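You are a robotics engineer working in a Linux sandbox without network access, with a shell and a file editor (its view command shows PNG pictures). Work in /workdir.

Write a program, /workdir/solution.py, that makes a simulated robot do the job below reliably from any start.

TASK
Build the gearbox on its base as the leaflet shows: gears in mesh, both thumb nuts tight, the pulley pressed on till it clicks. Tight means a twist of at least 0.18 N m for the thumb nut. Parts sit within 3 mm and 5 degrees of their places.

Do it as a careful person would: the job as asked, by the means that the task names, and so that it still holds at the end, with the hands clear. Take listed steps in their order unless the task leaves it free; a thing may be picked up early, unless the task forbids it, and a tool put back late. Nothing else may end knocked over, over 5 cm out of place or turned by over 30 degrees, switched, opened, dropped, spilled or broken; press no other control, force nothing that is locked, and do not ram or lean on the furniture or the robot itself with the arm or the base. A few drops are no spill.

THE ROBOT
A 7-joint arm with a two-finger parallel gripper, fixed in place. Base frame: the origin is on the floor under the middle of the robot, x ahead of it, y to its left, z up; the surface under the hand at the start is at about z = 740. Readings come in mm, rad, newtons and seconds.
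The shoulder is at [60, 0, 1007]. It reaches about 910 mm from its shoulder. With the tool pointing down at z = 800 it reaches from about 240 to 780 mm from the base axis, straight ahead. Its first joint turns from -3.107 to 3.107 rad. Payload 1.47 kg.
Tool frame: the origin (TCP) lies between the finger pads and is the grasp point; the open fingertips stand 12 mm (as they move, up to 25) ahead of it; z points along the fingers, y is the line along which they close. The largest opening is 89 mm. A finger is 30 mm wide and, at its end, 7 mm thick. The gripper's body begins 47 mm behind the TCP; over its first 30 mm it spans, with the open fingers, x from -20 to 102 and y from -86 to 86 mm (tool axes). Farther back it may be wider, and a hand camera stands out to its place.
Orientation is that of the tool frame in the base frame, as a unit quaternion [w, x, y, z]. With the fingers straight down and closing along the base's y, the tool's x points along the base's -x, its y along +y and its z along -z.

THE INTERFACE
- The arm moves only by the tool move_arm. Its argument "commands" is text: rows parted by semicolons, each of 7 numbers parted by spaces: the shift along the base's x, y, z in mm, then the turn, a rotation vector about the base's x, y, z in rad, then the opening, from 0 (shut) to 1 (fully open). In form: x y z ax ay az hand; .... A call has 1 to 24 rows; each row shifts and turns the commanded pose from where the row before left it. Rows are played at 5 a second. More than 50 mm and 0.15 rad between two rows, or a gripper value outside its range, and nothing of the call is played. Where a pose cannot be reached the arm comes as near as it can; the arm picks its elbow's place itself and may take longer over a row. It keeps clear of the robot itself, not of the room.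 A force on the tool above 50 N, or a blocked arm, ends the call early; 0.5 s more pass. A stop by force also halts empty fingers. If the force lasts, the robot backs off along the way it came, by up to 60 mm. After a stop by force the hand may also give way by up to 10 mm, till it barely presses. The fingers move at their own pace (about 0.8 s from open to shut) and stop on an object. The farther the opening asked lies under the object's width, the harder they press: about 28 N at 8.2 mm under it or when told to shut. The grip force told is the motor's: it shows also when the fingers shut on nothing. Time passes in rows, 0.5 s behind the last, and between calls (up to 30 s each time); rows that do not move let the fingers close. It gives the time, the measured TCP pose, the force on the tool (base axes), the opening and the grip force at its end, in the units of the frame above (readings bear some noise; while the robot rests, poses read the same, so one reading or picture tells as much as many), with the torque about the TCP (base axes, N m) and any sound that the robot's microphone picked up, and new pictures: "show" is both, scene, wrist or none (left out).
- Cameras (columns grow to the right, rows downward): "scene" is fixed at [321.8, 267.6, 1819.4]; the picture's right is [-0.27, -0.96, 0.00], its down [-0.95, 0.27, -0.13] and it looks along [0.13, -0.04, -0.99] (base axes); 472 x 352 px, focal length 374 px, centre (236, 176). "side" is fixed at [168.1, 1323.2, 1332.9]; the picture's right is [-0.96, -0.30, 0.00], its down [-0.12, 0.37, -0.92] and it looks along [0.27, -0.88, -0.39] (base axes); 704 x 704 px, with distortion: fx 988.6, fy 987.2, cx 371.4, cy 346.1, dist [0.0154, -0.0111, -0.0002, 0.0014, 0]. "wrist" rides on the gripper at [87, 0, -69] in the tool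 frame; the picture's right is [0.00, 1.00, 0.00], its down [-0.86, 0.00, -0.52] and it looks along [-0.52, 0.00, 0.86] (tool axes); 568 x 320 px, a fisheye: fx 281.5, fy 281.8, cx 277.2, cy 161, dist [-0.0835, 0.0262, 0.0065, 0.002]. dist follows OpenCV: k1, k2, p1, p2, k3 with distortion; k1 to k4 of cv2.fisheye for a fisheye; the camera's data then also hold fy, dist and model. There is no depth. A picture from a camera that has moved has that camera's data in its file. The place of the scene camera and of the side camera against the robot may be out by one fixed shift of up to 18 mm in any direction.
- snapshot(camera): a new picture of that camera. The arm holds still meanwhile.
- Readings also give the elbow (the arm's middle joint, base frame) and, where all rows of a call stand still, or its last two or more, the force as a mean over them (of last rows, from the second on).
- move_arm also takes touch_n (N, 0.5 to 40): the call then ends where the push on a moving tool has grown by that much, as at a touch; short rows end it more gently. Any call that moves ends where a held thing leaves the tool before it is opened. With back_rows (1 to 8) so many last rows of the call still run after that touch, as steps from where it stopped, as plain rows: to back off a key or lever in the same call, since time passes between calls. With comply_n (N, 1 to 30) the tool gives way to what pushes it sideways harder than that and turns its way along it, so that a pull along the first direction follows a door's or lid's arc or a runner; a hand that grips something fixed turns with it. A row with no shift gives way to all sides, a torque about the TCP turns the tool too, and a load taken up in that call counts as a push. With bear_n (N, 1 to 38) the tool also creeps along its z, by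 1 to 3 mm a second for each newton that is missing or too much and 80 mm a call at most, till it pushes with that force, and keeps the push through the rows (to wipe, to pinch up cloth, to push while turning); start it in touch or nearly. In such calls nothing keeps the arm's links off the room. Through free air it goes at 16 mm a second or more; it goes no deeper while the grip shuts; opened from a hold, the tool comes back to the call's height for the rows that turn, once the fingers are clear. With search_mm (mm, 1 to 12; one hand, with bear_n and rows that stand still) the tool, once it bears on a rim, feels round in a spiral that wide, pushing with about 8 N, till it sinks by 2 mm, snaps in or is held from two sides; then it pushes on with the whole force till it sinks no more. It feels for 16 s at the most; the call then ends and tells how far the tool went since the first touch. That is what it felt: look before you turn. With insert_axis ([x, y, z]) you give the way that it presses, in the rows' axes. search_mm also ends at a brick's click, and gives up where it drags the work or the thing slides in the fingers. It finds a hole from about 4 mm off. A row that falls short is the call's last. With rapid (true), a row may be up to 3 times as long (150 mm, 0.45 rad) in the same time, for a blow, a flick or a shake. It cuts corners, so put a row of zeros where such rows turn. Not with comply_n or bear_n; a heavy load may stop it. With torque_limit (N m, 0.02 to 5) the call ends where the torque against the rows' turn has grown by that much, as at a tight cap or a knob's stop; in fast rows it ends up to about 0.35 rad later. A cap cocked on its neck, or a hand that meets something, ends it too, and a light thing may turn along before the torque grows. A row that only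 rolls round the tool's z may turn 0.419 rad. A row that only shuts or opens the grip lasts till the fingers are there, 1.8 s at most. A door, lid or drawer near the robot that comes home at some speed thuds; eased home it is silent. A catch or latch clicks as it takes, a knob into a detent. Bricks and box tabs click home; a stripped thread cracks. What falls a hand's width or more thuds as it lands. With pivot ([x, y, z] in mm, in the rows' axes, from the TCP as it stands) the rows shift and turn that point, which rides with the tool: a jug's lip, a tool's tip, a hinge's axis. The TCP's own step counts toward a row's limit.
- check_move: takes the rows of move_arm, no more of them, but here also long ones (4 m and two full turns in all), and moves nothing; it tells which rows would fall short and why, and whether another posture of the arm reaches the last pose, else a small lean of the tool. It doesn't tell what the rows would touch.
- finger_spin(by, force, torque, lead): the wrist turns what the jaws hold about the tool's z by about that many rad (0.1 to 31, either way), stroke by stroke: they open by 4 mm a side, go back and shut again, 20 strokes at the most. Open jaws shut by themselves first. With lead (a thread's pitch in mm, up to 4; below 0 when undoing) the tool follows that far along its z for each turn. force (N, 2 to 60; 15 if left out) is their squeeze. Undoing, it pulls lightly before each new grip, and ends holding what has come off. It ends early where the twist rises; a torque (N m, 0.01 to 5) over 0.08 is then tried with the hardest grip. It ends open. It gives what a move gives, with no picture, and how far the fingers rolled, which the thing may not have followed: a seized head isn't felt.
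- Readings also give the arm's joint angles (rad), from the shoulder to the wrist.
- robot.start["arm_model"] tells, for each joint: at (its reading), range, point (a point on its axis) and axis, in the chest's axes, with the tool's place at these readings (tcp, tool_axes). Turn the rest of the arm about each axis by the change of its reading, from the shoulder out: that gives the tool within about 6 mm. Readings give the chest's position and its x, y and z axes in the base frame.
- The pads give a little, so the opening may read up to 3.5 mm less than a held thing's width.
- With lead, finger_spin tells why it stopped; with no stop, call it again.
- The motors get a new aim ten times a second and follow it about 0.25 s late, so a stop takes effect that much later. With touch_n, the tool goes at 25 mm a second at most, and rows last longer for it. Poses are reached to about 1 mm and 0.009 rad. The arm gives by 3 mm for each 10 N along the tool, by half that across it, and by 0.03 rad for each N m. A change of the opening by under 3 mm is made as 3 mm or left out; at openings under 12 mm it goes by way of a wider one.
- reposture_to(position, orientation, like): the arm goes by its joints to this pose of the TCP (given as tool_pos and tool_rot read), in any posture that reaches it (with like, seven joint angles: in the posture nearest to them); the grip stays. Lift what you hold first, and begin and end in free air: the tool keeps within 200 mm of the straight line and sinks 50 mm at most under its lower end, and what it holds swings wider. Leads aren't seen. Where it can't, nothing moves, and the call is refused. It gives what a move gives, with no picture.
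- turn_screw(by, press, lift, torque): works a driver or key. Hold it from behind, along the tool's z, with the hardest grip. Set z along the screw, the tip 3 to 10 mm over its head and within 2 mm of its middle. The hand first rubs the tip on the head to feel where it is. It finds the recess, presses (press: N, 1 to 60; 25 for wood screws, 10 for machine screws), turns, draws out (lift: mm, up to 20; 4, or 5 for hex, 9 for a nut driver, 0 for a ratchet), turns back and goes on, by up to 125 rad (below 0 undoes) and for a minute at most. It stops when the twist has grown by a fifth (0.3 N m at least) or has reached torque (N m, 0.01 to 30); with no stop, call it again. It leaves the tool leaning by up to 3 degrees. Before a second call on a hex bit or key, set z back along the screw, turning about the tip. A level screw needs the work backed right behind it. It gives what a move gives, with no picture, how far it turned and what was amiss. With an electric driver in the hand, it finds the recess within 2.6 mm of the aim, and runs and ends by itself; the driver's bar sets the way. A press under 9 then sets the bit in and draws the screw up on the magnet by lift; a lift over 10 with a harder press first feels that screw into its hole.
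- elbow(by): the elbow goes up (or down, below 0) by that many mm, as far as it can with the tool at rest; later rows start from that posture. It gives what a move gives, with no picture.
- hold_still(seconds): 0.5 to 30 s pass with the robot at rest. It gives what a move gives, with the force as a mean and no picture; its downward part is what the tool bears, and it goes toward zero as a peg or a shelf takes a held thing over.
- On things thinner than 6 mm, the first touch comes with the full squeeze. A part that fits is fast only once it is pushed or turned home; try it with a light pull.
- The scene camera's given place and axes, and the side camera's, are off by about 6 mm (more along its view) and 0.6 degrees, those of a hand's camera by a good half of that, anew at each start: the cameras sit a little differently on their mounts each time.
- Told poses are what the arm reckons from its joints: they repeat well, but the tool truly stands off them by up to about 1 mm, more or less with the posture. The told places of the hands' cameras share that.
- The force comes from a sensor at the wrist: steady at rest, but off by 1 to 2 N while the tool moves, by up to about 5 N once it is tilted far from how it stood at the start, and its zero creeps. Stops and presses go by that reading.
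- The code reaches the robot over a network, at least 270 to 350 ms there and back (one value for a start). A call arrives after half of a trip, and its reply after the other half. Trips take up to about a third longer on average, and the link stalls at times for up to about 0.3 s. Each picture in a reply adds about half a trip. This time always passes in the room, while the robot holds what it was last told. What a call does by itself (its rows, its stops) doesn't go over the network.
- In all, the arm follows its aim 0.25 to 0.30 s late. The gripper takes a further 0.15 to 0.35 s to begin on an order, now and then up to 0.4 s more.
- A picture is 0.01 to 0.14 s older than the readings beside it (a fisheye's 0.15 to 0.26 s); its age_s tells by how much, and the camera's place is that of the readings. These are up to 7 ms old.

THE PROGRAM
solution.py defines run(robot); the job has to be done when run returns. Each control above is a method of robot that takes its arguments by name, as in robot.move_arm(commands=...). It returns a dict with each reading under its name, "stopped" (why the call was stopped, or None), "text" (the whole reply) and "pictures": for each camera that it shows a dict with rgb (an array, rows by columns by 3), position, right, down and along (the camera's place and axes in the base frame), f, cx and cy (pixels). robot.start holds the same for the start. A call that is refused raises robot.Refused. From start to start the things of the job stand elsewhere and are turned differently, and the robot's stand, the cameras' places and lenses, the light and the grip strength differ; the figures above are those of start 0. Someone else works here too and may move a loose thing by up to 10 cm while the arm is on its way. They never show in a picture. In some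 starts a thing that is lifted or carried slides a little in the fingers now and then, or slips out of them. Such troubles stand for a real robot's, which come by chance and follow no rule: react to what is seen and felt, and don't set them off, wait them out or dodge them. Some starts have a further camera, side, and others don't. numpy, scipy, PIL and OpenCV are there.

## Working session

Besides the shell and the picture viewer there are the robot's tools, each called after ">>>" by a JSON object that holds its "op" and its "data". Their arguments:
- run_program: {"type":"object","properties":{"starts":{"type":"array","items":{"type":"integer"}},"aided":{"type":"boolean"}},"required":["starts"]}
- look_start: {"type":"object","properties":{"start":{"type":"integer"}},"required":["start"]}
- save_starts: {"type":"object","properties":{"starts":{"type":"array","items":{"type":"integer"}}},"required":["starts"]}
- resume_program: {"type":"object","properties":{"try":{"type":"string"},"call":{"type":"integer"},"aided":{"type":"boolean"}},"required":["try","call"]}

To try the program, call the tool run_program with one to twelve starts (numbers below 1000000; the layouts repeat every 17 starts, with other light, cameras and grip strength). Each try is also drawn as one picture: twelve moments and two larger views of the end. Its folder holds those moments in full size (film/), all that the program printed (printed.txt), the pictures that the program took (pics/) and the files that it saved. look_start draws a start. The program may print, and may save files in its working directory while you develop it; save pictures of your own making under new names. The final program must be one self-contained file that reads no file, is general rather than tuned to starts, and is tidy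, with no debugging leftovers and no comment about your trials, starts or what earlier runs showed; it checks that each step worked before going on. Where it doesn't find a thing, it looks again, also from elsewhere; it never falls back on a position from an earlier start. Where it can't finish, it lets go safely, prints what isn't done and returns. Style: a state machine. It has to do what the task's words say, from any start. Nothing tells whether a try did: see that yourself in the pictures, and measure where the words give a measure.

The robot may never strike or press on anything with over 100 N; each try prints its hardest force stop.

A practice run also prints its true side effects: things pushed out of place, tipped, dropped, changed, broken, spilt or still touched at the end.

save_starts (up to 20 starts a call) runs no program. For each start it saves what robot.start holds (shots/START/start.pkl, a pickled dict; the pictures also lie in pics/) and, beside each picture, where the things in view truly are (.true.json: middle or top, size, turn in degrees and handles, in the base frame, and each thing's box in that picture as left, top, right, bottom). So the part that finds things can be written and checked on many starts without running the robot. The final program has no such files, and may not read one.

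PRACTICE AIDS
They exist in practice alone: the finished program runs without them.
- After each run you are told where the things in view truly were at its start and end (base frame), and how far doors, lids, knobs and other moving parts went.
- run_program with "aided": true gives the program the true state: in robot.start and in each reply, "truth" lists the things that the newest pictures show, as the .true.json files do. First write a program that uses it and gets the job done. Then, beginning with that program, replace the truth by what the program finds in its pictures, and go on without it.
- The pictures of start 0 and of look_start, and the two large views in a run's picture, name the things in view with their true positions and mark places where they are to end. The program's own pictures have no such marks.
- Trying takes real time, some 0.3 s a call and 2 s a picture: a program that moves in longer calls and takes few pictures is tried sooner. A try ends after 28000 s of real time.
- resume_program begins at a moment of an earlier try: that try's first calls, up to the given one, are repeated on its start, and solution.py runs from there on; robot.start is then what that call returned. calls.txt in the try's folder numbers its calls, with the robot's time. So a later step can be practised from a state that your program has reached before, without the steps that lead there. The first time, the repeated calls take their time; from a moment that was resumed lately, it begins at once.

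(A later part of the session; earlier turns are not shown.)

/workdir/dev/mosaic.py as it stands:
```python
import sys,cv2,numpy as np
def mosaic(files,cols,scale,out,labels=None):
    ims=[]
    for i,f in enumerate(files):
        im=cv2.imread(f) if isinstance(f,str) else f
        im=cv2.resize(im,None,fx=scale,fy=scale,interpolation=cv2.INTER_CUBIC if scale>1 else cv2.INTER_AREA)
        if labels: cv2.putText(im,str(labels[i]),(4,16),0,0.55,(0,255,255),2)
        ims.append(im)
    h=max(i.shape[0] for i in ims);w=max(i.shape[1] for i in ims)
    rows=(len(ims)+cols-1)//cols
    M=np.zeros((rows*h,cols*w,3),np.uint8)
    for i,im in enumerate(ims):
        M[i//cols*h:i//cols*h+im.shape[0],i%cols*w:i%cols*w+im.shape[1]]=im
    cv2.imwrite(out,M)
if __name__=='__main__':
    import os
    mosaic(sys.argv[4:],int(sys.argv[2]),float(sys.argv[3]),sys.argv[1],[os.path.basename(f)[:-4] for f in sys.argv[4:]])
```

View /workdir/view/a.png

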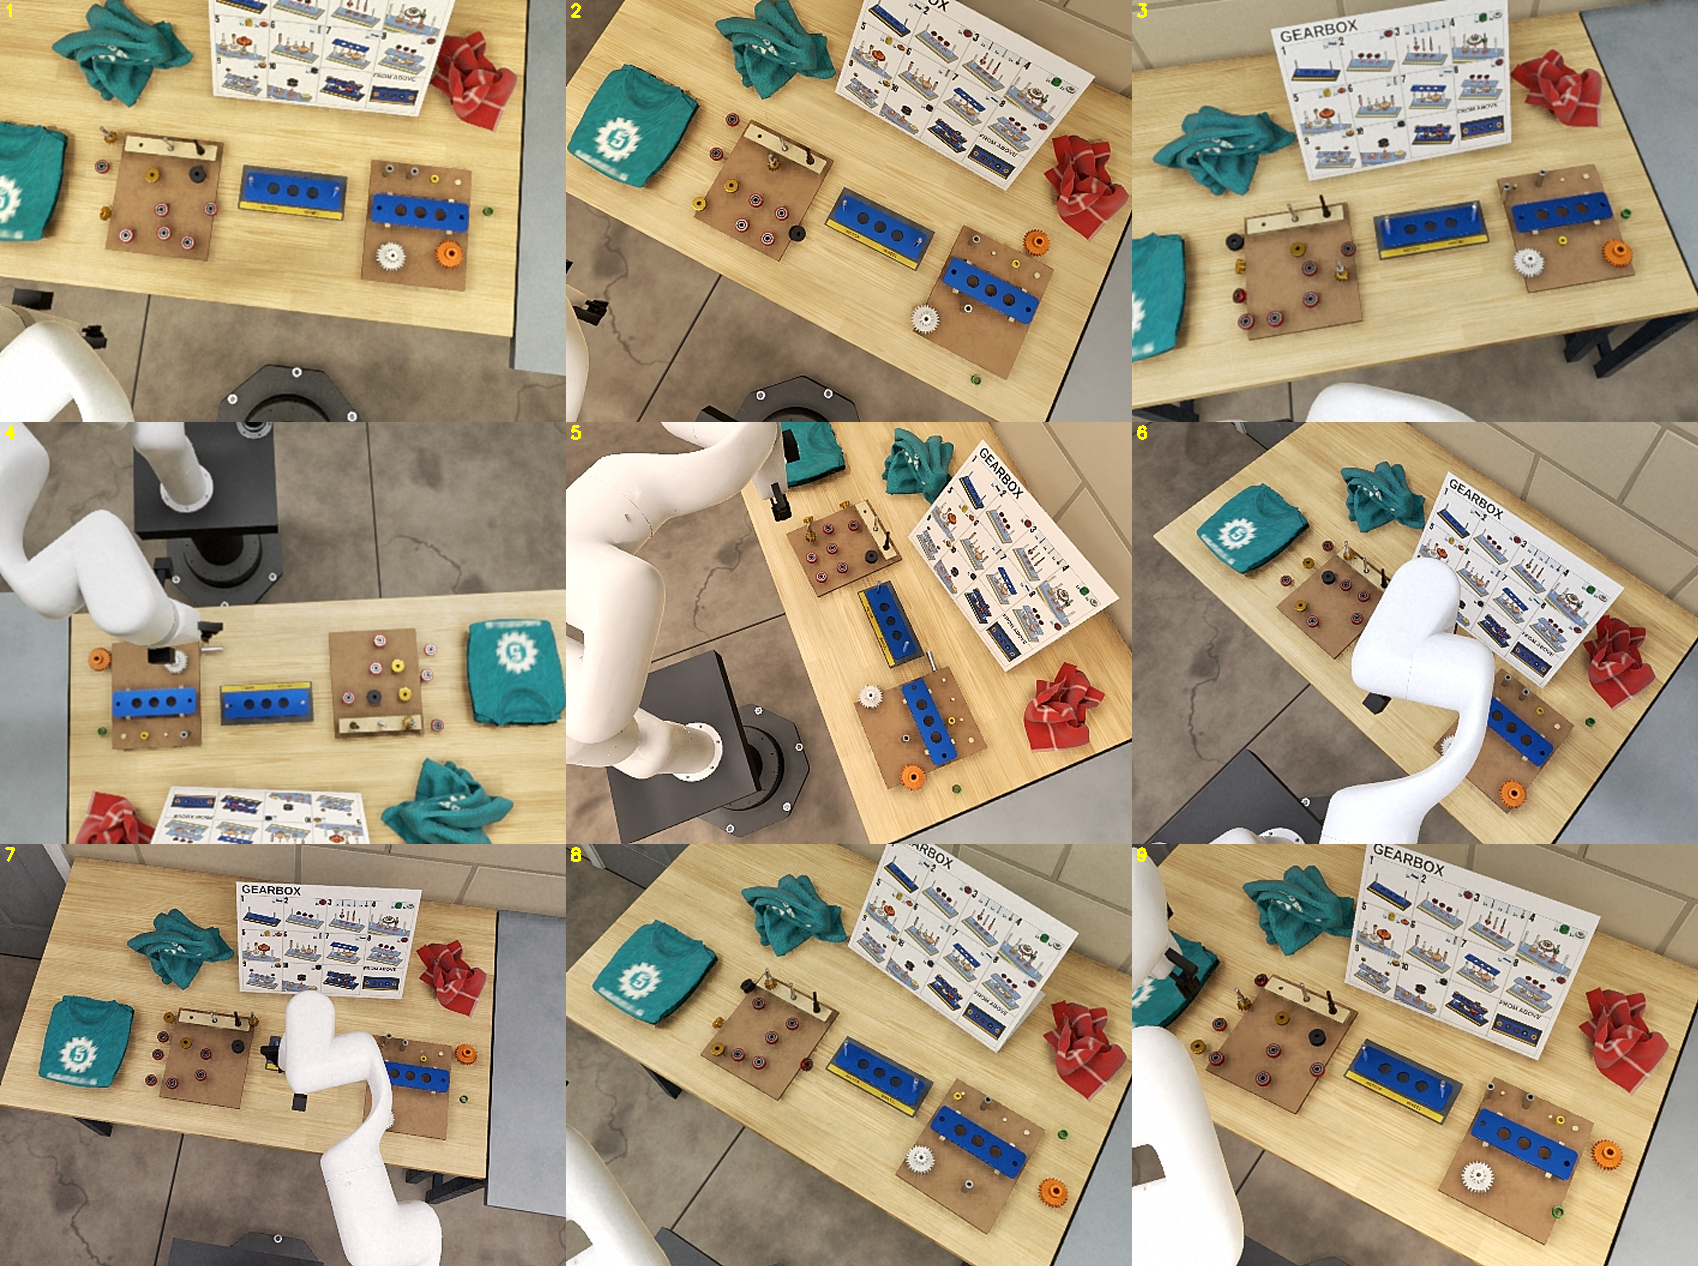

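View /workdir/view/b.png

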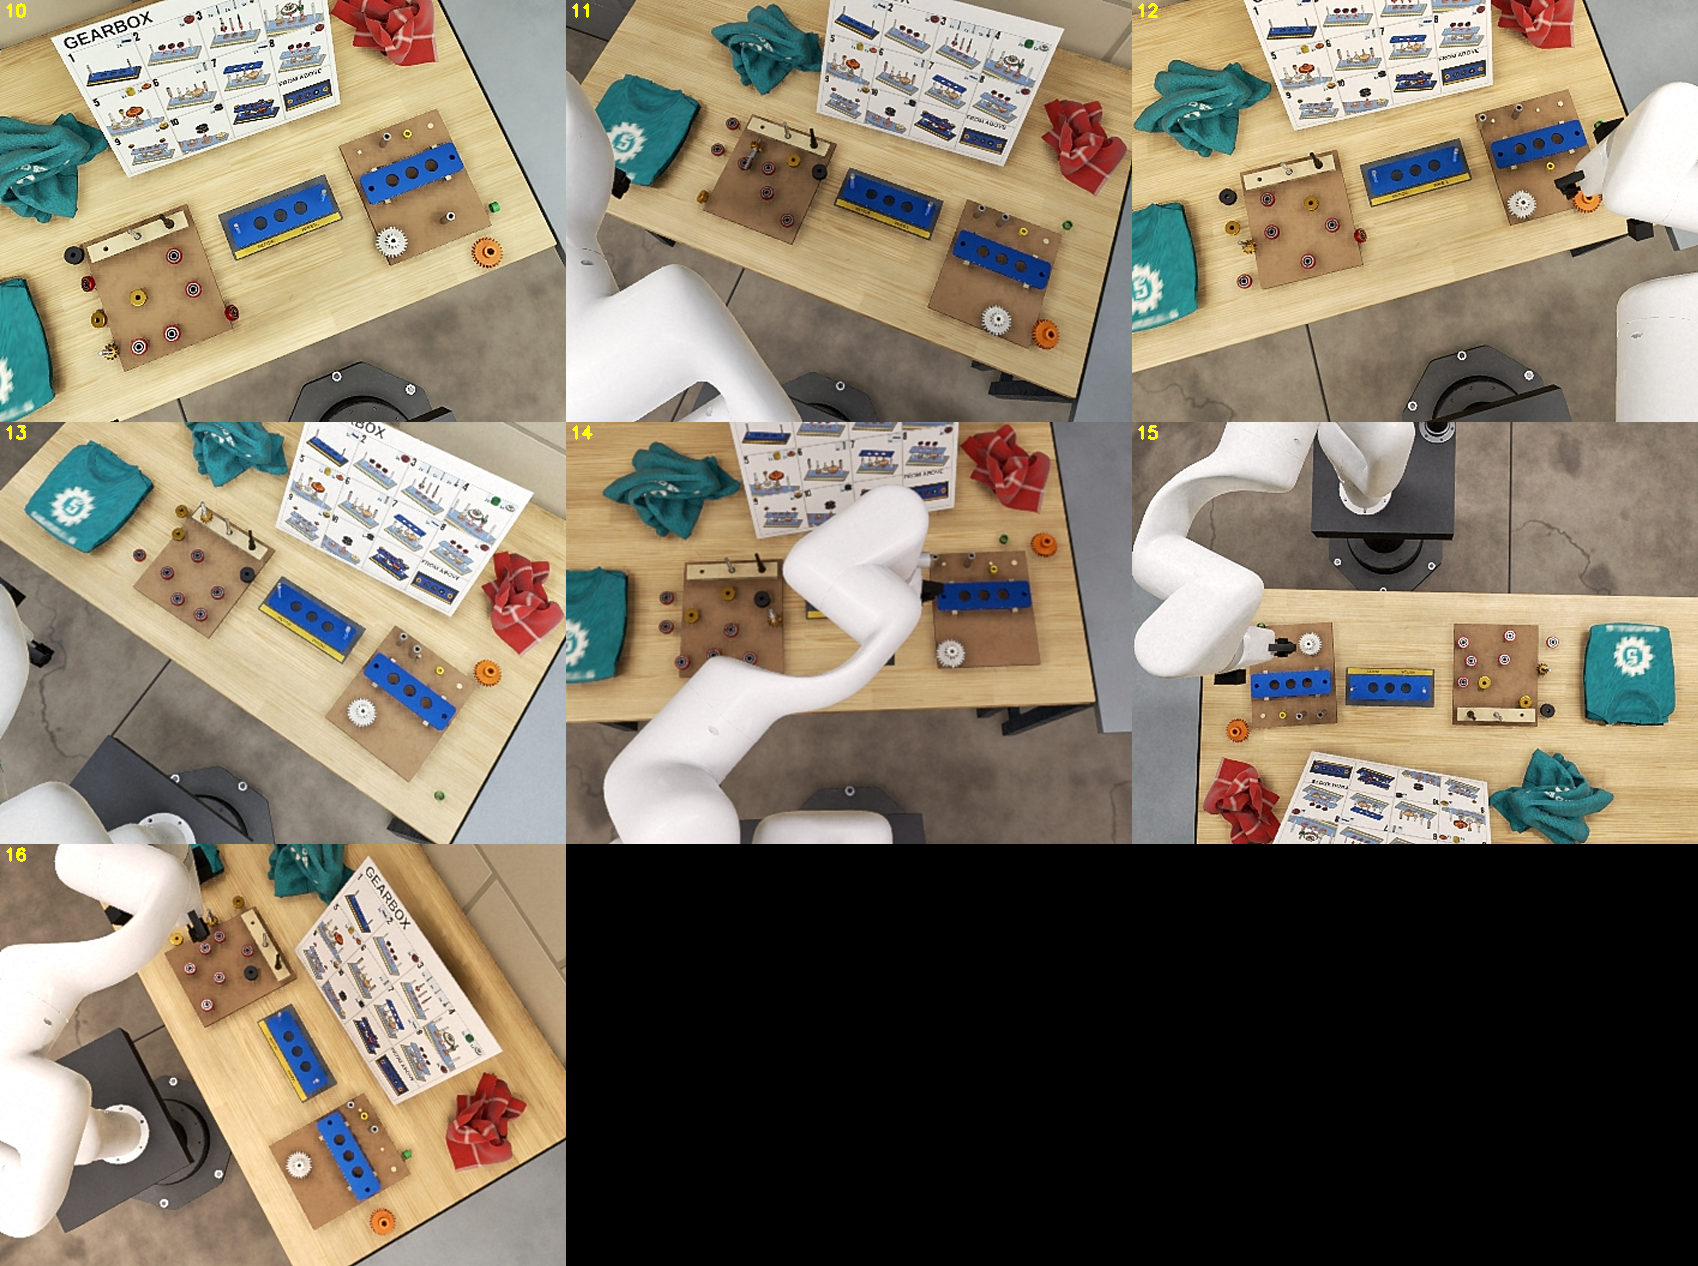

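```bash
cd /workdir && python3 - <<'E'
import json
for i in range(17):
    seen={}
    for c in ['scene','wrist','side']:
        for t in json.load(open(f'shots/{i}/pics/000_{c}.true.json'))['things']:
            seen[(t['name'],tuple(t.get('centre',t.get('top',[]))))]=t
    print('==',i,len(seen))
    print('; '.join(f"{k[0].replace('flange bearing','B').replace('long standoff','SO')} {int(k[1][0])},{int(k[1][1])},{int(k[1][2])}"+(f" T{t['tilt']}" if t['tilt'] else '')+(f" y{t['yaw']}" if 'plate' in k[0] or 'hex' in k[0] else '') for k,t in seen.items()))
E
python3 - <<'E'
import sys; sys.path.insert(0,'/workdir/dev')
from mosaic import *
mosaic([f'/workdir/shots/{i}/pics/000_side.png' for i in (2,4,12,13)],2,1.3,'/workdir/view/a.png',(2,4,12,13))
E
```

```text
== 0 16
B 472,514,757; B 589,372,757; B 590,325,757; B 518,420,757; B 460,360,757; B 523,548,746; pinion shaft 630,550,779; plain shaft 642,420,787; hex shaft 642,360,794 y-90.0; double gear 459,29,761 T21; wide spacer 463,-211,746; output gear 708,-188,752; narrow spacer 477,-113,757; SO 521,48,747 T90; SO 642,-56,775; bearing plate 570,-80,764 y-90.0
== 1 16
B 510,380,757; B 642,454,746; B 523,308,757; B 568,320,757; B 510,260,757; B 581,225,757; pinion shaft 701,443,779; plain shaft 692,320,787; hex shaft 692,260,794 y-90.0; double gear 530,-132,763; wide spacer 642,-318,746; output gear 547,-243,763; narrow spacer 692,-204,757; SO 692,-108,775; SO 692,-156,775; bearing plate 620,-180,764 y-90.0
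== 2 16
B 701,454,746; B 619,446,746; B 510,320,757; B 568,320,757; B 510,260,757; B 568,260,757; pinion shaft 649,321,790; plain shaft 692,320,787; hex shaft 692,260,794 y-90.0; double gear 512,-90,763; wide spacer 454,-229,746; output gear 755,-228,752; narrow spacer 692,-204,757; SO 692,-108,775; SO 564,-149,775; bearing plate 620,-180,764 y-90.0
== 3 16
B 509,469,757; B 530,355,757; B 506,419,757; B 589,352,757; B 615,278,757; B 562,481,751 T36; pinion shaft 563,294,790; plain shaft 692,370,787; hex shaft 692,310,794 y-90.0; double gear 533,-43,763; wide spacer 603,-256,746; output gear 523,-208,763; narrow spacer 563,-115,757; SO 673,-31,775; SO 692,-106,775; bearing plate 620,-130,764 y-90.0
== 4 16
B 482,550,746; B 539,537,746; B 652,550,746; B 518,420,757; B 456,434,757; B 581,354,757; pinion shaft 642,480,791; plain shaft 642,420,787; hex shaft 642,360,794 y-90.0; double gear 480,-32,763; wide spacer 629,-204,746; output gear 466,-210,752; narrow spacer 642,-104,757; SO 642,-8,775; SO 456,51,747 T90; bearing plate 570,-80,764 y-90.0
== 5 16
B 599,399,757; B 534,415,757; B 465,351,757; B 523,356,757; B 470,291,757; B 528,296,757; pinion shaft 482,403,790; plain shaft 647,366,787; hex shaft 652,306,794 y-85.0; double gear 471,-31,763; wide spacer 569,-284,746; output gear 490,-226,763; narrow spacer 619,-148,757; SO 504,-147,775; SO 639,-5,747 T90; bearing plate 570,-130,764 y-90.0
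== 6 16
B 635,453,746; B 588,278,757; B 460,320,757; B 581,331,757; B 535,248,757; B 494,456,746; pinion shaft 642,380,791; plain shaft 642,320,787; hex shaft 642,260,794 y-90.0; double gear 456,-116,763; wide spacer 702,-301,746; output gear 466,-264,763; narrow spacer 642,-204,757; SO 642,-108,775; SO 642,-156,775; bearing plate 570,-180,764 y-90.0
== 7 16
B 518,348,746; B 586,346,746; B 546,227,757; B 634,344,746; B 602,225,757; B 515,292,757; pinion shaft 701,121,790; plain shaft 692,220,787; hex shaft 692,160,794 y-90.0; double gear 506,-226,763; wide spacer 587,-417,746; output gear 704,-416,752; narrow spacer 671,-309,757; SO 703,-215,775; SO 692,-256,775; bearing plate 620,-280,764 y-90.0
== 8 16
B 638,238,757; B 588,257,757; B 642,329,757; B 576,163,752 T54; B 526,247,757; B 518,295,757; pinion shaft 692,330,791; plain shaft 692,270,787; hex shaft 692,210,794 y-90.0; double gear 520,-137,763; wide spacer 714,-355,746; output gear 597,-383,752; narrow spacer 672,-141,757; SO 514,-236,775; SO 680,-195,775; bearing plate 607,-216,764 y-93.0
== 9 16
B 473,397,746; B 413,251,757; B 407,352,757; B 470,266,757; B 596,380,749 T16; B 475,171,757; pinion shaft 530,374,779; plain shaft 594,268,787; hex shaft 595,208,794 y-89.0; double gear 430,-182,763; wide spacer 438,-328,757; output gear 576,-371,752; narrow spacer 592,-272,757; SO 578,-135,775; SO 592,-206,775; bearing plate 520,-230,764 y-90.0
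== 10 16
B 460,330,757; B 597,380,751 T38; B 460,270,757; B 586,222,757; B 456,164,753 T59; B 518,210,757; pinion shaft 470,378,779; plain shaft 642,270,787; hex shaft 642,210,794 y-90.0; double gear 468,-147,763; wide spacer 459,-348,749 T90; output gear 388,-302,752; narrow spacer 642,-254,757; SO 469,-251,775; SO 642,-206,775; bearing plate 570,-230,764 y-90.0
== 11 16
B 564,402,746; B 470,196,757; B 552,330,757; B 632,400,746; B 560,279,757; B 509,259,757; pinion shaft 576,322,767 T85; plain shaft 642,270,787; hex shaft 642,210,794 y-90.0; double gear 434,-251,763; wide spacer 674,-334,746; output gear 444,-347,758 T13; narrow spacer 621,-252,757; SO 623,-156,775; SO 622,-204,775; bearing plate 550,-226,764 y-91.0
== 12 16
B 657,316,757; B 514,396,746; B 516,267,757; B 591,322,757; B 539,160,753 T59; B 573,206,757; pinion shaft 574,371,779; plain shaft 698,262,787; hex shaft 697,202,794 y-92.0; double gear 513,-162,763; wide spacer 630,-367,746; output gear 489,-287,763; narrow spacer 571,-239,757; SO 692,-132,775; SO 692,-206,775; bearing plate 620,-230,764 y-90.0
== 13 16
B 494,324,757; B 495,404,746; B 460,270,757; B 561,295,757; B 460,210,757; B 518,210,757; pinion shaft 642,330,791; plain shaft 642,270,787; hex shaft 642,210,794 y-90.0; double gear 478,-168,763; wide spacer 430,-372,746; output gear 690,-334,752; narrow spacer 634,-251,757; SO 641,-155,775; SO 633,-190,775; bearing plate 564,-222,764 y-94.0
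== 14 16
B 594,352,746; B 457,312,757; B 468,252,757; B 518,220,757; B 459,183,757; B 533,350,746; pinion shaft 532,134,790; plain shaft 642,220,787; hex shaft 642,160,794 y-90.0; double gear 456,-205,763; wide spacer 700,-340,746; output gear 684,-423,752; narrow spacer 627,-307,757; SO 642,-184,775; SO 642,-256,775; bearing plate 570,-280,764 y-90.0
== 15 16
B 407,350,757; B 425,241,757; B 463,338,757; B 420,454,746; B 518,242,757; B 468,260,757; pinion shaft 484,429,779; plain shaft 592,320,787; hex shaft 592,260,794 y-90.0; double gear 437,-120,763; wide spacer 397,-239,757; output gear 645,-289,752; narrow spacer 604,-179,757; SO 596,-83,775; SO 600,-131,775; bearing plate 530,-160,764 y-85.0
== 16 16
B 500,228,757; B 418,280,757; B 366,254,757; B 414,203,757; B 360,160,757; B 460,289,757; pinion shaft 463,331,779; plain shaft 542,220,787; hex shaft 542,160,794 y-90.0; double gear 369,-246,763; wide spacer 584,-340,749 T90; output gear 466,-436,752; narrow spacer 543,-224,757; SO 524,-188,775; SO 542,-256,775; bearing plate 470,-280,764 y-90.0
```

View /workdir/view/a.png

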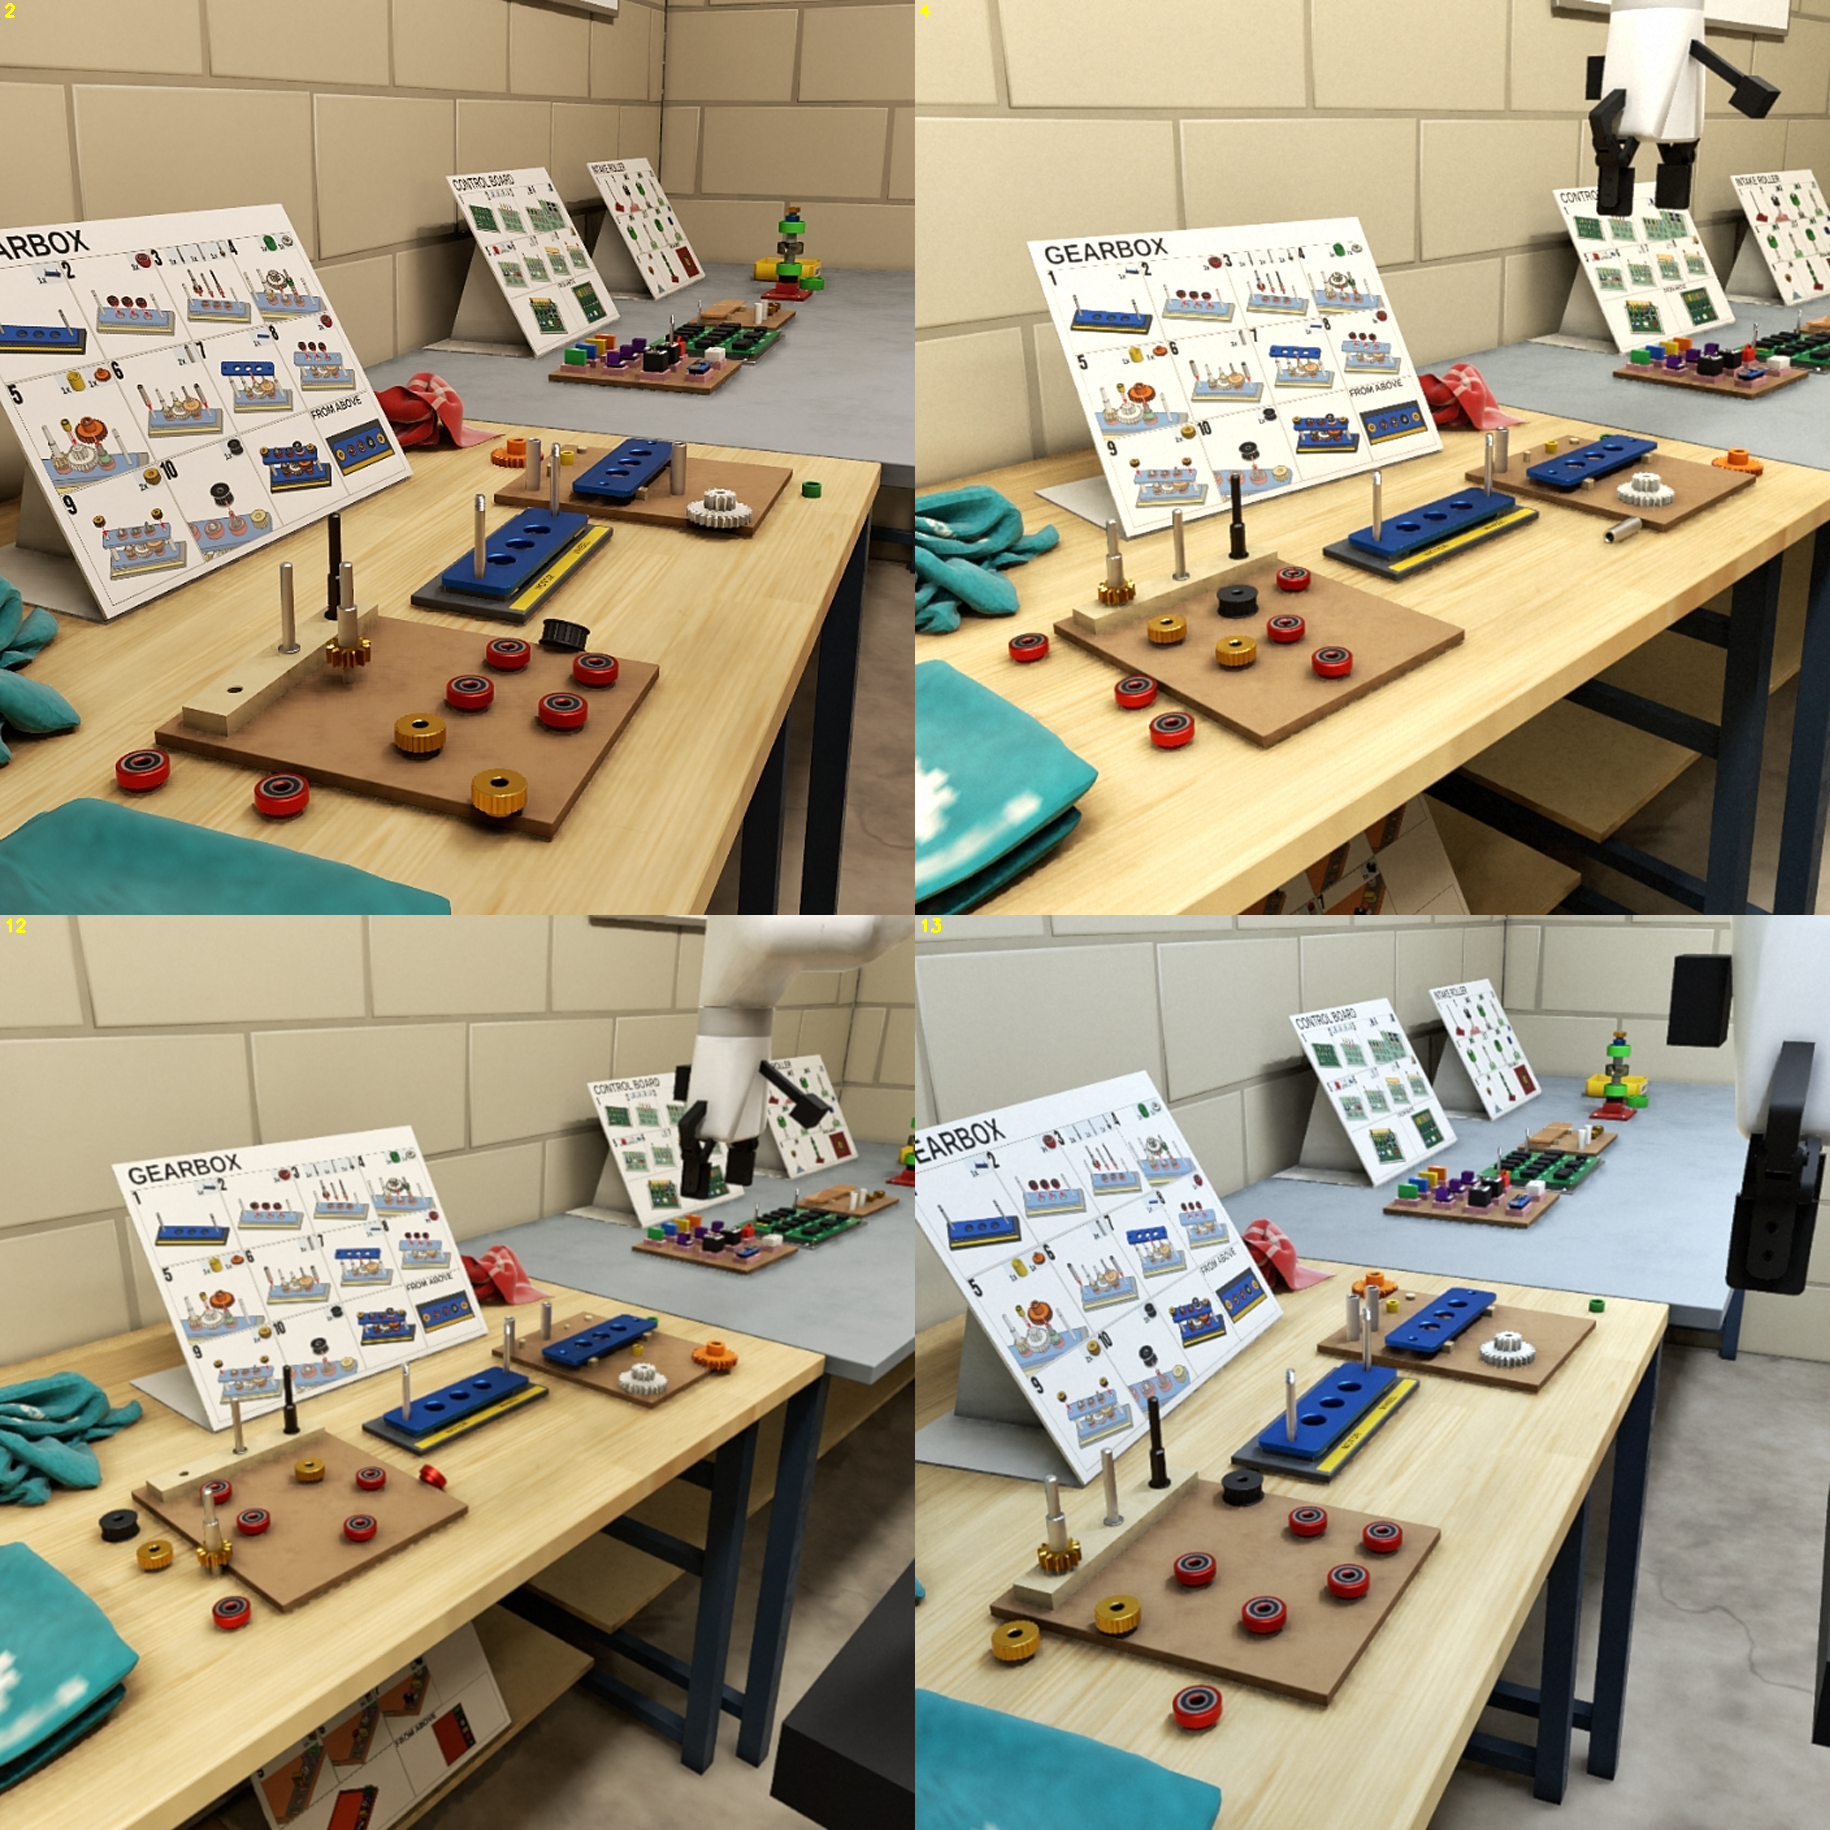

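```bash
cd /workdir && cat > dev/base.py <<'E'
import math
import time

import cv2
import numpy as np
from scipy.spatial.transform import Rotation

OPEN_MM = 89.0
DOWN = np.diag([-1.0, 1.0, -1.0])


def rot(v):
    return Rotation.from_rotvec(np.asarray(v, float)).as_matrix()


def rotvec(m):
    return Rotation.from_matrix(m).as_rotvec()


def down(yaw=0.0):
    return rot([0, 0, yaw]) @ DOWN


def quat_matrix(q):
    return Rotation.from_quat([q[1], q[2], q[3], q[0]]).as_matrix()


class View:
    def __init__(self, p):
        self.rgb = np.asarray(p["rgb"]) if "rgb" in p else None
        self.pos = np.asarray(p["position"], float)
        m = np.array([p["right"], p["down"], p["along"]], float)
        u, _, vt = np.linalg.svd(m)
        self.axes = u @ vt
        self.f = np.array([p["f"], p.get("fy", p["f"])], float)
        self.c = np.array([p["cx"], p["cy"]], float)
        self.model = p.get("model")
        self.dist = np.asarray(p.get("dist", []), float)

    def project(self, pts):
        q = (np.asarray(pts, float) - self.pos) @ self.axes.T
        if self.model == "fisheye":
            r = np.hypot(q[..., 0], q[..., 1]) + 1e-9
            t = np.arctan2(r, q[..., 2])
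            k, s = self.dist, t * t
            d = t * (1 + s * (k[0] + s * (k[1] + s * (k[2] + s * k[3]))))
            return q[..., :2] * (d / r)[..., None] * self.f + self.c
        xy = q[..., :2] / q[..., 2:]
        if self.model == "radial":
            k1, k2, p1, p2, k3 = self.dist
            x, y = xy[..., 0], xy[..., 1]
            s = x * x + y * y
            g = 1 + s * (k1 + s * (k2 + s * k3))
            xy = np.stack([x * g + 2 * p1 * x * y + p2 * (s + 2 * x * x), y * g + p1 * (s + 2 * y * y) + 2 * p2 * x * y], -1)
        return xy * self.f + self.c

    def ray(self, px):
        xy = (np.asarray(px, float) - self.c) / self.f
        if self.model == "fisheye":
            d = np.linalg.norm(xy, axis=-1) + 1e-9
            t, k = d.copy(), self.dist
            for _ in range(10):
                s = t * t
                t = t - (t * (1 + s * (k[0] + s * (k[1] + s * (k[2] + s * k[3])))) - d) / (1 + s * (3 * k[0] + s * (5 * k[1] + s * (7 * k[2] + 9 * s * k[3]))))
            q = np.concatenate([xy * (np.sin(t) / d)[..., None], np.cos(t)[..., None]], -1)
        else:
            q = np.concatenate([xy, np.ones_like(xy[..., :1])], -1)
            q /= np.linalg.norm(q, axis=-1, keepdims=True)
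        return q @ self.axes

    def on_plane(self, px, z):
        r = self.ray(px)
        return self.pos + r * ((z - self.pos[2]) / r[..., 2])[..., None]


class Arm:
    def __init__(self, robot):
        self.robot = robot
        self.last = robot.start
        self.p = np.array(self.last["tool_pos"], float)
        self.R = quat_matrix(self.last["tool_rot"])
        self.w = self.last["opening"]

    def rows(self, p, R, w, step=40.0, turn=0.14):
        dp = np.asarray(p, float) - self.p
        dr = rotvec(R @ self.R.T)
        n = max(1, math.ceil(np.linalg.norm(dp) / step), math.ceil(np.linalg.norm(dr) / turn))
        self.p, self.R, self.w = np.array(p, float), R, w
        return [list(dp / n) + list(dr / n) + [min(1, w / OPEN_MM)]] * n

    def play(self, rows, **kw):
        show = kw.pop("show", None)
        for i in range(0, len(rows), 24):
            extra = {"show": show} if show and i + 24 >= len(rows) else {}
            self.last = self.robot.move_arm(commands="; ".join(" ".join("%.5f" % v for v in r) for r in rows[i:i + 24]), **kw, **extra)
            if self.last["stopped"]:
                self.p = np.array(self.last["tool_pos"], float)
                self.R = quat_matrix(self.last["tool_rot"])
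                break
        return self.last

    def go(self, p=None, R=None, w=None, step=40.0, still=0, **kw):
        p = self.p if p is None else p
        R = self.R if R is None else R
        w = self.w if w is None else w
        rows = self.rows(p, R, w, step)
        rows += [[0] * 6 + [min(1, w / OPEN_MM)]] * still
        return self.play(rows, **kw)
E
python3 - <<'E'
import sys; sys.path.insert(0,'/workdir/dev')
from base import *
import pickle
d=pickle.load(open('/workdir/shots/16/start.pkl','rb'))
v=View(d['pictures']['scene'])
for px in [(296,961-844),(397,1103-844),(295,1054-844)]:
    print(v.on_plane(np.array(px)/1.2,742))
for px in [(368,856-844),(502,1050-844)]:
    print(v.on_plane(np.array(px)/1.2,1000))
d=pickle.load(open('/workdir/shots/13/start.pkl','rb'))
v=View(d['pictures']['scene']);s=View(d['pictures']['side'])
def tri(obs):
    A=np.zeros((3,3));b=np.zeros(3)
    for v,px in obs:
        r=v.ray(np.array(px));M=np.eye(3)-np.outer(r,r);A+=M;b+=M@v.pos
    return np.linalg.solve(A,b)
print(tri([(v,np.array([533,489-422])/1.2),(s,np.array([1144-915,1071-915])/1.3)]))
print(tri([(v,np.array([447,616-422])/1.2),(s,np.array([1284-915,1326-915])/1.3)]))
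print(tri([(v,np.array([275,527-422])/1.2),(s,np.array([1084-915,1484-915])/1.3)]))
print(tri([(v,np.array([284,586-422])/1.2),(s,np.array([1291-915,1371-915])/1.3)]))
E
```

```text
[577.08716953 146.5893048  742.        ]
[ 618.71935283 -247.21218352  742.        ]
[471.65644272 -44.29907324 742.        ]
[ 738.06668228  182.28342874 1000.        ]
[ 763.00942251 -238.0764364  1000.        ]
[ 896.13289366 -195.51167455 1015.78899189]
[ 747.91756536 -207.1981176   738.96639935]
[715.34325108 205.11754305 748.44888078]
[585.31632807  92.58671061 823.11034347]
```

```bash
cd /workdir && cat > dev/exp1.py <<'E'

def run(robot):
    import os, pickle
    print(os.getcwd(), os.listdir('.'), os.path.exists('/workdir/dev'))
    a = Arm(robot)
    CAM = np.array([87, 0, -69.0])
    p0, p1 = np.array([577, 146, 742.0]), np.array([619, -247, 742.0])
    up = np.array([150, 15, 272.0])
    n = np.cross(p1 - p0, up); n /= np.linalg.norm(n)
    print(n)
    R = rot([0, -0.45, 0]) @ DOWN
    a.go([400, 100, 1050], R, 89)
    for v in (0.78, 0.48, 0.2):
        for u in (0.14, 0.38, 0.62, 0.86):
            c = p0 + u * (p1 - p0) + v * up + n * 150
            if v < 0.3: c = c + [20, 0, 45]
            t = time.time()
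            r = a.go(c - R @ CAM, R, still=1, show="wrist")
            print(r["text"].replace("\n", " | "), time.time() - t)
    a.go([400, -20, 1000], DOWN)
    for p, yaw in [([470, -20, 900], 0), ([470, -20, 850], 0), ([470, -20, 810], 0), ([470, -20, 900], 0), ([542, 190, 880], 0), ([463, 331, 860], 0), ([418, 280, 830], 0), ([500, 170, 870], 0), ([369, -246, 870], 0), ([369, -246, 810], 0),
                   ([470, -280, 850], 0), ([543, -224, 830], 0), ([584, -340, 830], 0), ([466, -436, 800], 0)]:
        r = a.go(p, down(yaw), still=1, show="wrist")
        print(r["text"].replace("\n", " | "))
    a.go([400, -300, 1000])
E
cat dev/base.py dev/exp1.py > solution.py
```

```text
(no output)
```

>>> {"op": "run_program", "data": {"starts": [16], "aided": true}}

```text
start 16: the program ran to its end; ended at 59 s after 29 calls; force stops 0; side effects: none; picture: runs/002_start16/film.png
truly, at the start (base frame, mm): flange bearing middle [500.0, 228.0, 757.0], turned 149.0 degrees; flange bearing middle [418.0, 280.0, 757.0], turned -90.0 degrees; flange bearing middle [366.0, 254.0, 757.0], turned -7.0 degrees; flange bearing middle [414.0, 203.0, 757.0], turned -173.0 degrees; flange bearing middle [360.0, 160.0, 757.0], turned -90.0 degrees; flange bearing middle [460.0, 289.0, 757.0], turned -88.0 degrees; pinion shaft middle [463.0, 331.0, 779.0], turned 1.0 degrees; plain shaft middle [542.0, 220.0, 787.0], turned -90.0 degrees; hex shaft middle [542.0, 160.0, 794.0], turned -90.0 degrees; double gear middle [369.0, -246.0, 763.0], turned -47.0 degrees; wide spacer middle [584.0, -340.0, 749.0], turned -89.0 degrees; output gear middle [466.0, -436.0, 752.0], turned -146.0 degrees; narrow spacer middle [543.0, -224.0, 757.0], turned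 -39.0 degrees; long standoff middle [524.0, -188.0, 775.0], turned 150.0 degrees; long standoff middle [542.0, -256.0, 775.0], turned -90.0 degrees; bearing plate middle [470.0, -280.0, 764.0], turned -90.0 degrees
truly, at the end (base frame, mm): flange bearing middle [500.0, 228.0, 757.0], turned 149.0 degrees; flange bearing middle [418.0, 280.0, 757.0], turned -90.0 degrees; flange bearing middle [366.0, 254.0, 757.0], turned -7.0 degrees; flange bearing middle [414.0, 203.0, 757.0], turned -173.0 degrees; flange bearing middle [360.0, 160.0, 757.0], turned -90.0 degrees; flange bearing middle [460.0, 289.0, 757.0], turned -88.0 degrees; pinion shaft middle [463.0, 331.0, 779.0], turned 1.0 degrees; plain shaft middle [542.0, 220.0, 787.0], turned -90.0 degrees; hex shaft middle [542.0, 160.0, 794.0], turned -90.0 degrees; double gear middle [369.0, -246.0, 763.0], turned -47.0 degrees; wide spacer middle [584.0, -340.0, 749.0], turned -89.0 degrees; output gear middle [466.0, -436.0, 752.0], turned -146.0 degrees; narrow spacer middle [543.0, -224.0, 757.0], turned -39.0 degrees; long standoff middle [524.0, -188.0, 775.0], turned 150.0 degrees; long standoff middle [542.0, -256.0, 775.0], turned -90.0 degrees; bearing plate middle [470.0, -280.0, 764.0], turned -90.0 degrees
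.4, 810.0] | tool_rot: [0.001, 0.001, 1.0, 0.0] | contact_force: [0.0, -0.9, 0.2] | torque: [0.13, -0.01, 0.0] | opening: 88.7 | finger_force: 0.1 | joint angles: [-2.183, 0.969, 1.567, 2.412, -1.143, 1.129, -3.007] | elbow: [-36.0, -228.2, 1173.1] | joints allow a turn about the tool's z of: [6.283, 0.0] | chest position: [-0.0, -0.1, 1007.0] | chest axes: [[1.0, 0.0, 0.0], [0.0, 1.0, 0.0], [0.0, 0.0, 1.0]]
time: 51.7 | tool_pos: [470.9, -278.9, 850.0] | tool_rot: [0.001, 0.001, 1.0, 0.0] | contact_force: [0.2, -0.6, -0.4] | torque: [0.11, 0.03, 0.0] | opening: 88.7 | finger_force: 0.1 | joint angles: [-1.808, 0.958, 1.468, 2.019, -1.037, 1.237, -3.053] | elbow: [53.9, -248.1, 1170.9] | joints allow a turn about the tool's z of: [6.283, 0.0] | chest position: [-0.0, -0.1, 1007.0] | chest axes: [[1.0, 0.0001, 0.0], [-0.0001, 1.0, 0.0], [0.0, 0.0, 1.0]]
time: 53.5 | tool_pos: [544.4, -223.0, 829.9] | tool_rot: [0.001, 0.001, 1.0, 0.0] | contact_force: [-0.5, -0.5, 0.1] | torque: [0.08, -0.08, 0.0] | opening: 88.7 | finger_force: 0.0 | joint angles: [-1.504, 1.0, 1.358, 1.883, -1.063, 1.227, -2.913] | elbow: [128.1, -249.0, 1156.0] | joints allow a turn about the tool's z of: [6.283, -0.175] | chest position: [-0.0, -0.1, 1007.0] | chest axes: [[1.0, 0.0001, 0.0], [-0.0001, 1.0, 0.0], [0.0, 0.0, 1.0]]
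time: 55.4 | tool_pos: [578.6, -325.9, 828.4] | tool_rot: [0.0, 0.001, 1.0, 0.002] | contact_force: [-0.7, -0.3, -0.1] | torque: [0.06, -0.12, -0.01] | opening: 88.7 | finger_force: 0.0 | joint angles: [-1.396, 1.593, 1.772, 1.477, -1.609, 1.768, -3.067] | elbow: [161.1, -280.0, 1011.1] | out of reach, approached as far as the arm can: row 4 (row 4: joint 7 at its end (1 is at the shoulder); short by 15.0 mm and 0.0 rad) | joints allow a turn about the tool's z of: [6.109, 0.0] | chest position: [-0.0, -0.1, 1007.0] | chest axes: [[1.0, -0.0002, 0.0], [0.0002, 1.0, 0.0], [0.0, 0.0, 1.0]]
time: 56.6 | tool_pos: [574.1, -329.9, 828.0] | tool_rot: [0.0, 0.006, 1.0, -0.002] | contact_force: [-0.2, -0.6, 0.0] | torque: [0.1, -0.04, 0.0] | opening: 88.7 | finger_force: 0.1 | joint angles: [-1.414, 1.59, 1.768, 1.491, -1.609, 1.765, -3.058] | elbow: [157.1, -280.9, 1011.9] | out of reach, approached as far as the arm can: row 1 (row 1: joint 7 at its end (1 is at the shoulder); short by 32.0 mm and 0.0 rad) | joints allow a turn about the tool's z of: [6.109, 0.0] | chest position: [-0.0, -0.1, 1007.0] | chest axes: [[1.0, 0.0, 0.0], [0.0, 1.0, 0.0], [0.0, 0.0, 1.0]]
```

```bash
cd /workdir; ls runs/002_start16 runs/002_start16/pics | head -40; head -c 1800 runs/002_start16/printed.txt; echo; head -c 600 runs/002_start16/calls.txt; python3 dev/mosaic.py view/a.png 3 1.15 $(ls runs/002_start16/pics/*wrist.png | sed -n 2,13p)
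```

```text
runs/002_start16:
calls.txt
film
film.png
pics
printed.txt
solution.py

runs/002_start16/pics:
000_scene.json
000_scene.png
000_side.json
000_side.png
000_wrist.json
000_wrist.png
002_wrist.json
002_wrist.png
003_wrist.json
003_wrist.png
005_wrist.json
005_wrist.png
006_wrist.json
006_wrist.png
007_wrist.json
007_wrist.png
009_wrist.json
009_wrist.png
010_wrist.json
010_wrist.png
011_wrist.json
011_wrist.png
013_wrist.json
013_wrist.png
014_wrist.json
014_wrist.png
015_wrist.json
015_wrist.png
017_wrist.json
017_wrist.png
019_wrist.json
/workdir/runs/002_start16 ['.link', 'solution.py', 'printed.txt', 'pics'] True
[-0.86970462 -0.09294553  0.48474219]
time: 4.2 | tool_pos: [677.6, 88.6, 1002.4] | tool_rot: [0.223, 0.0, 0.975, -0.001] | contact_force: [0.5, -0.2, 0.0] | torque: [0.03, 0.06, 0.01] | opening: 88.7 | finger_force: 0.0 | joint angles: [0.728, 0.243, -0.614, 1.854, 0.113, 0.644, -3.058] | elbow: [164.0, 52.2, 1280.9] | joints allow a turn about the tool's z of: [6.283, 0.0] | chest position: [-0.0, -0.1, 1007.0] | chest axes: [[1.0, 0.0, 0.0], [0.0, 1.0, 0.0], [0.0, 0.0, 1.0]] 1.8672101497650146
time: 6.0 | tool_pos: [687.6, -6.2, 1001.9] | tool_rot: [0.223, 0.0, 0.975, -0.001] | contact_force: [0.2, 0.0, 0.2] | torque: [0.0, 0.04, 0.0] | opening: 88.7 | finger_force: 0.1 | joint angles: [-0.37, 0.227, 0.387, 1.845, -0.136, 0.639, -3.061] | elbow: [173.0, -22.1, 1282.0] | joints allow a turn about the tool's z of: [6.283, 0.0] | chest position: [-0.0, -0.1, 1007.0] | chest axes: [[1.0, -0.0001, 0.0], [0.0001, 1.0, 0.0], [0.0, 0.0, 1.0]] 1.3008928298950195
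time: 7.9 | tool_pos: [697.5, -100.2, 1002.8] | tool_rot: [0.224, 0.001, 0.975, 0.0] | contact_force: [0.6, -0.3, 0.6] | torque: [0.03, 0.11, 0.0] | opening: 88.7 | finger_force: 0.1 | joint angles: [-0.97, 0.415, 0.922, 1.745, -0.398, 0.709, -3.061] | elbow: [178.1, -98.0, 1262.0] | joints allow a turn about the tool's z of: [6.283, -0.349] | chest position: [-0.0, -0.1, 1007.0] | chest axes: [[1.0, -0.0001, 0.0], [0.0001, 1.0, 0.0], [0.0, 0.0, 1.0]] 1.3035283088684082
time: 9.9 | tool_pos: [708.0, -194.3, 1003.2] | tool_rot: [0.224, 0.001, 0.975, 0.0] | contact_force: [0.7, -0.2, 0.6] | torque: [0.02, 0.14, 0.0] | opening: 88.7 | finger_force: 0.0 | joint angles: [-1.187, 0.716, 1.175, 1.55, -0.71, 0.881, -3.06] | elbow: [182.9, -174.0, 1
1 1.6 s move_arm
2 4.2 s move_arm
3 6.0 s move_arm
4 7.9 s move_arm
5 9.9 s move_arm
6 12.7 s move_arm
7 14.5 s move_arm
8 16.4 s move_arm
9 18.4 s move_arm
10 21.2 s move_arm
11 23.0 s move_arm
12 24.8 s move_arm
13 26.8 s move_arm
14 29.6 s move_arm
15 31.6 s move_arm
16 33.2 s move_arm
17 34.5 s move_arm
18 36.4 s move_arm
19 38.8 s move_arm
20 40.9 s move_arm
21 42.5 s move_arm
22 44.6 s move_arm
23 48.2 s move_arm
24 49.9 s move_arm
25 51.7 s move_arm
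26 53.5 s move_arm
27 55.4 s move_arm
28 56.6 s move_arm
29 59.0 s move_arm
```

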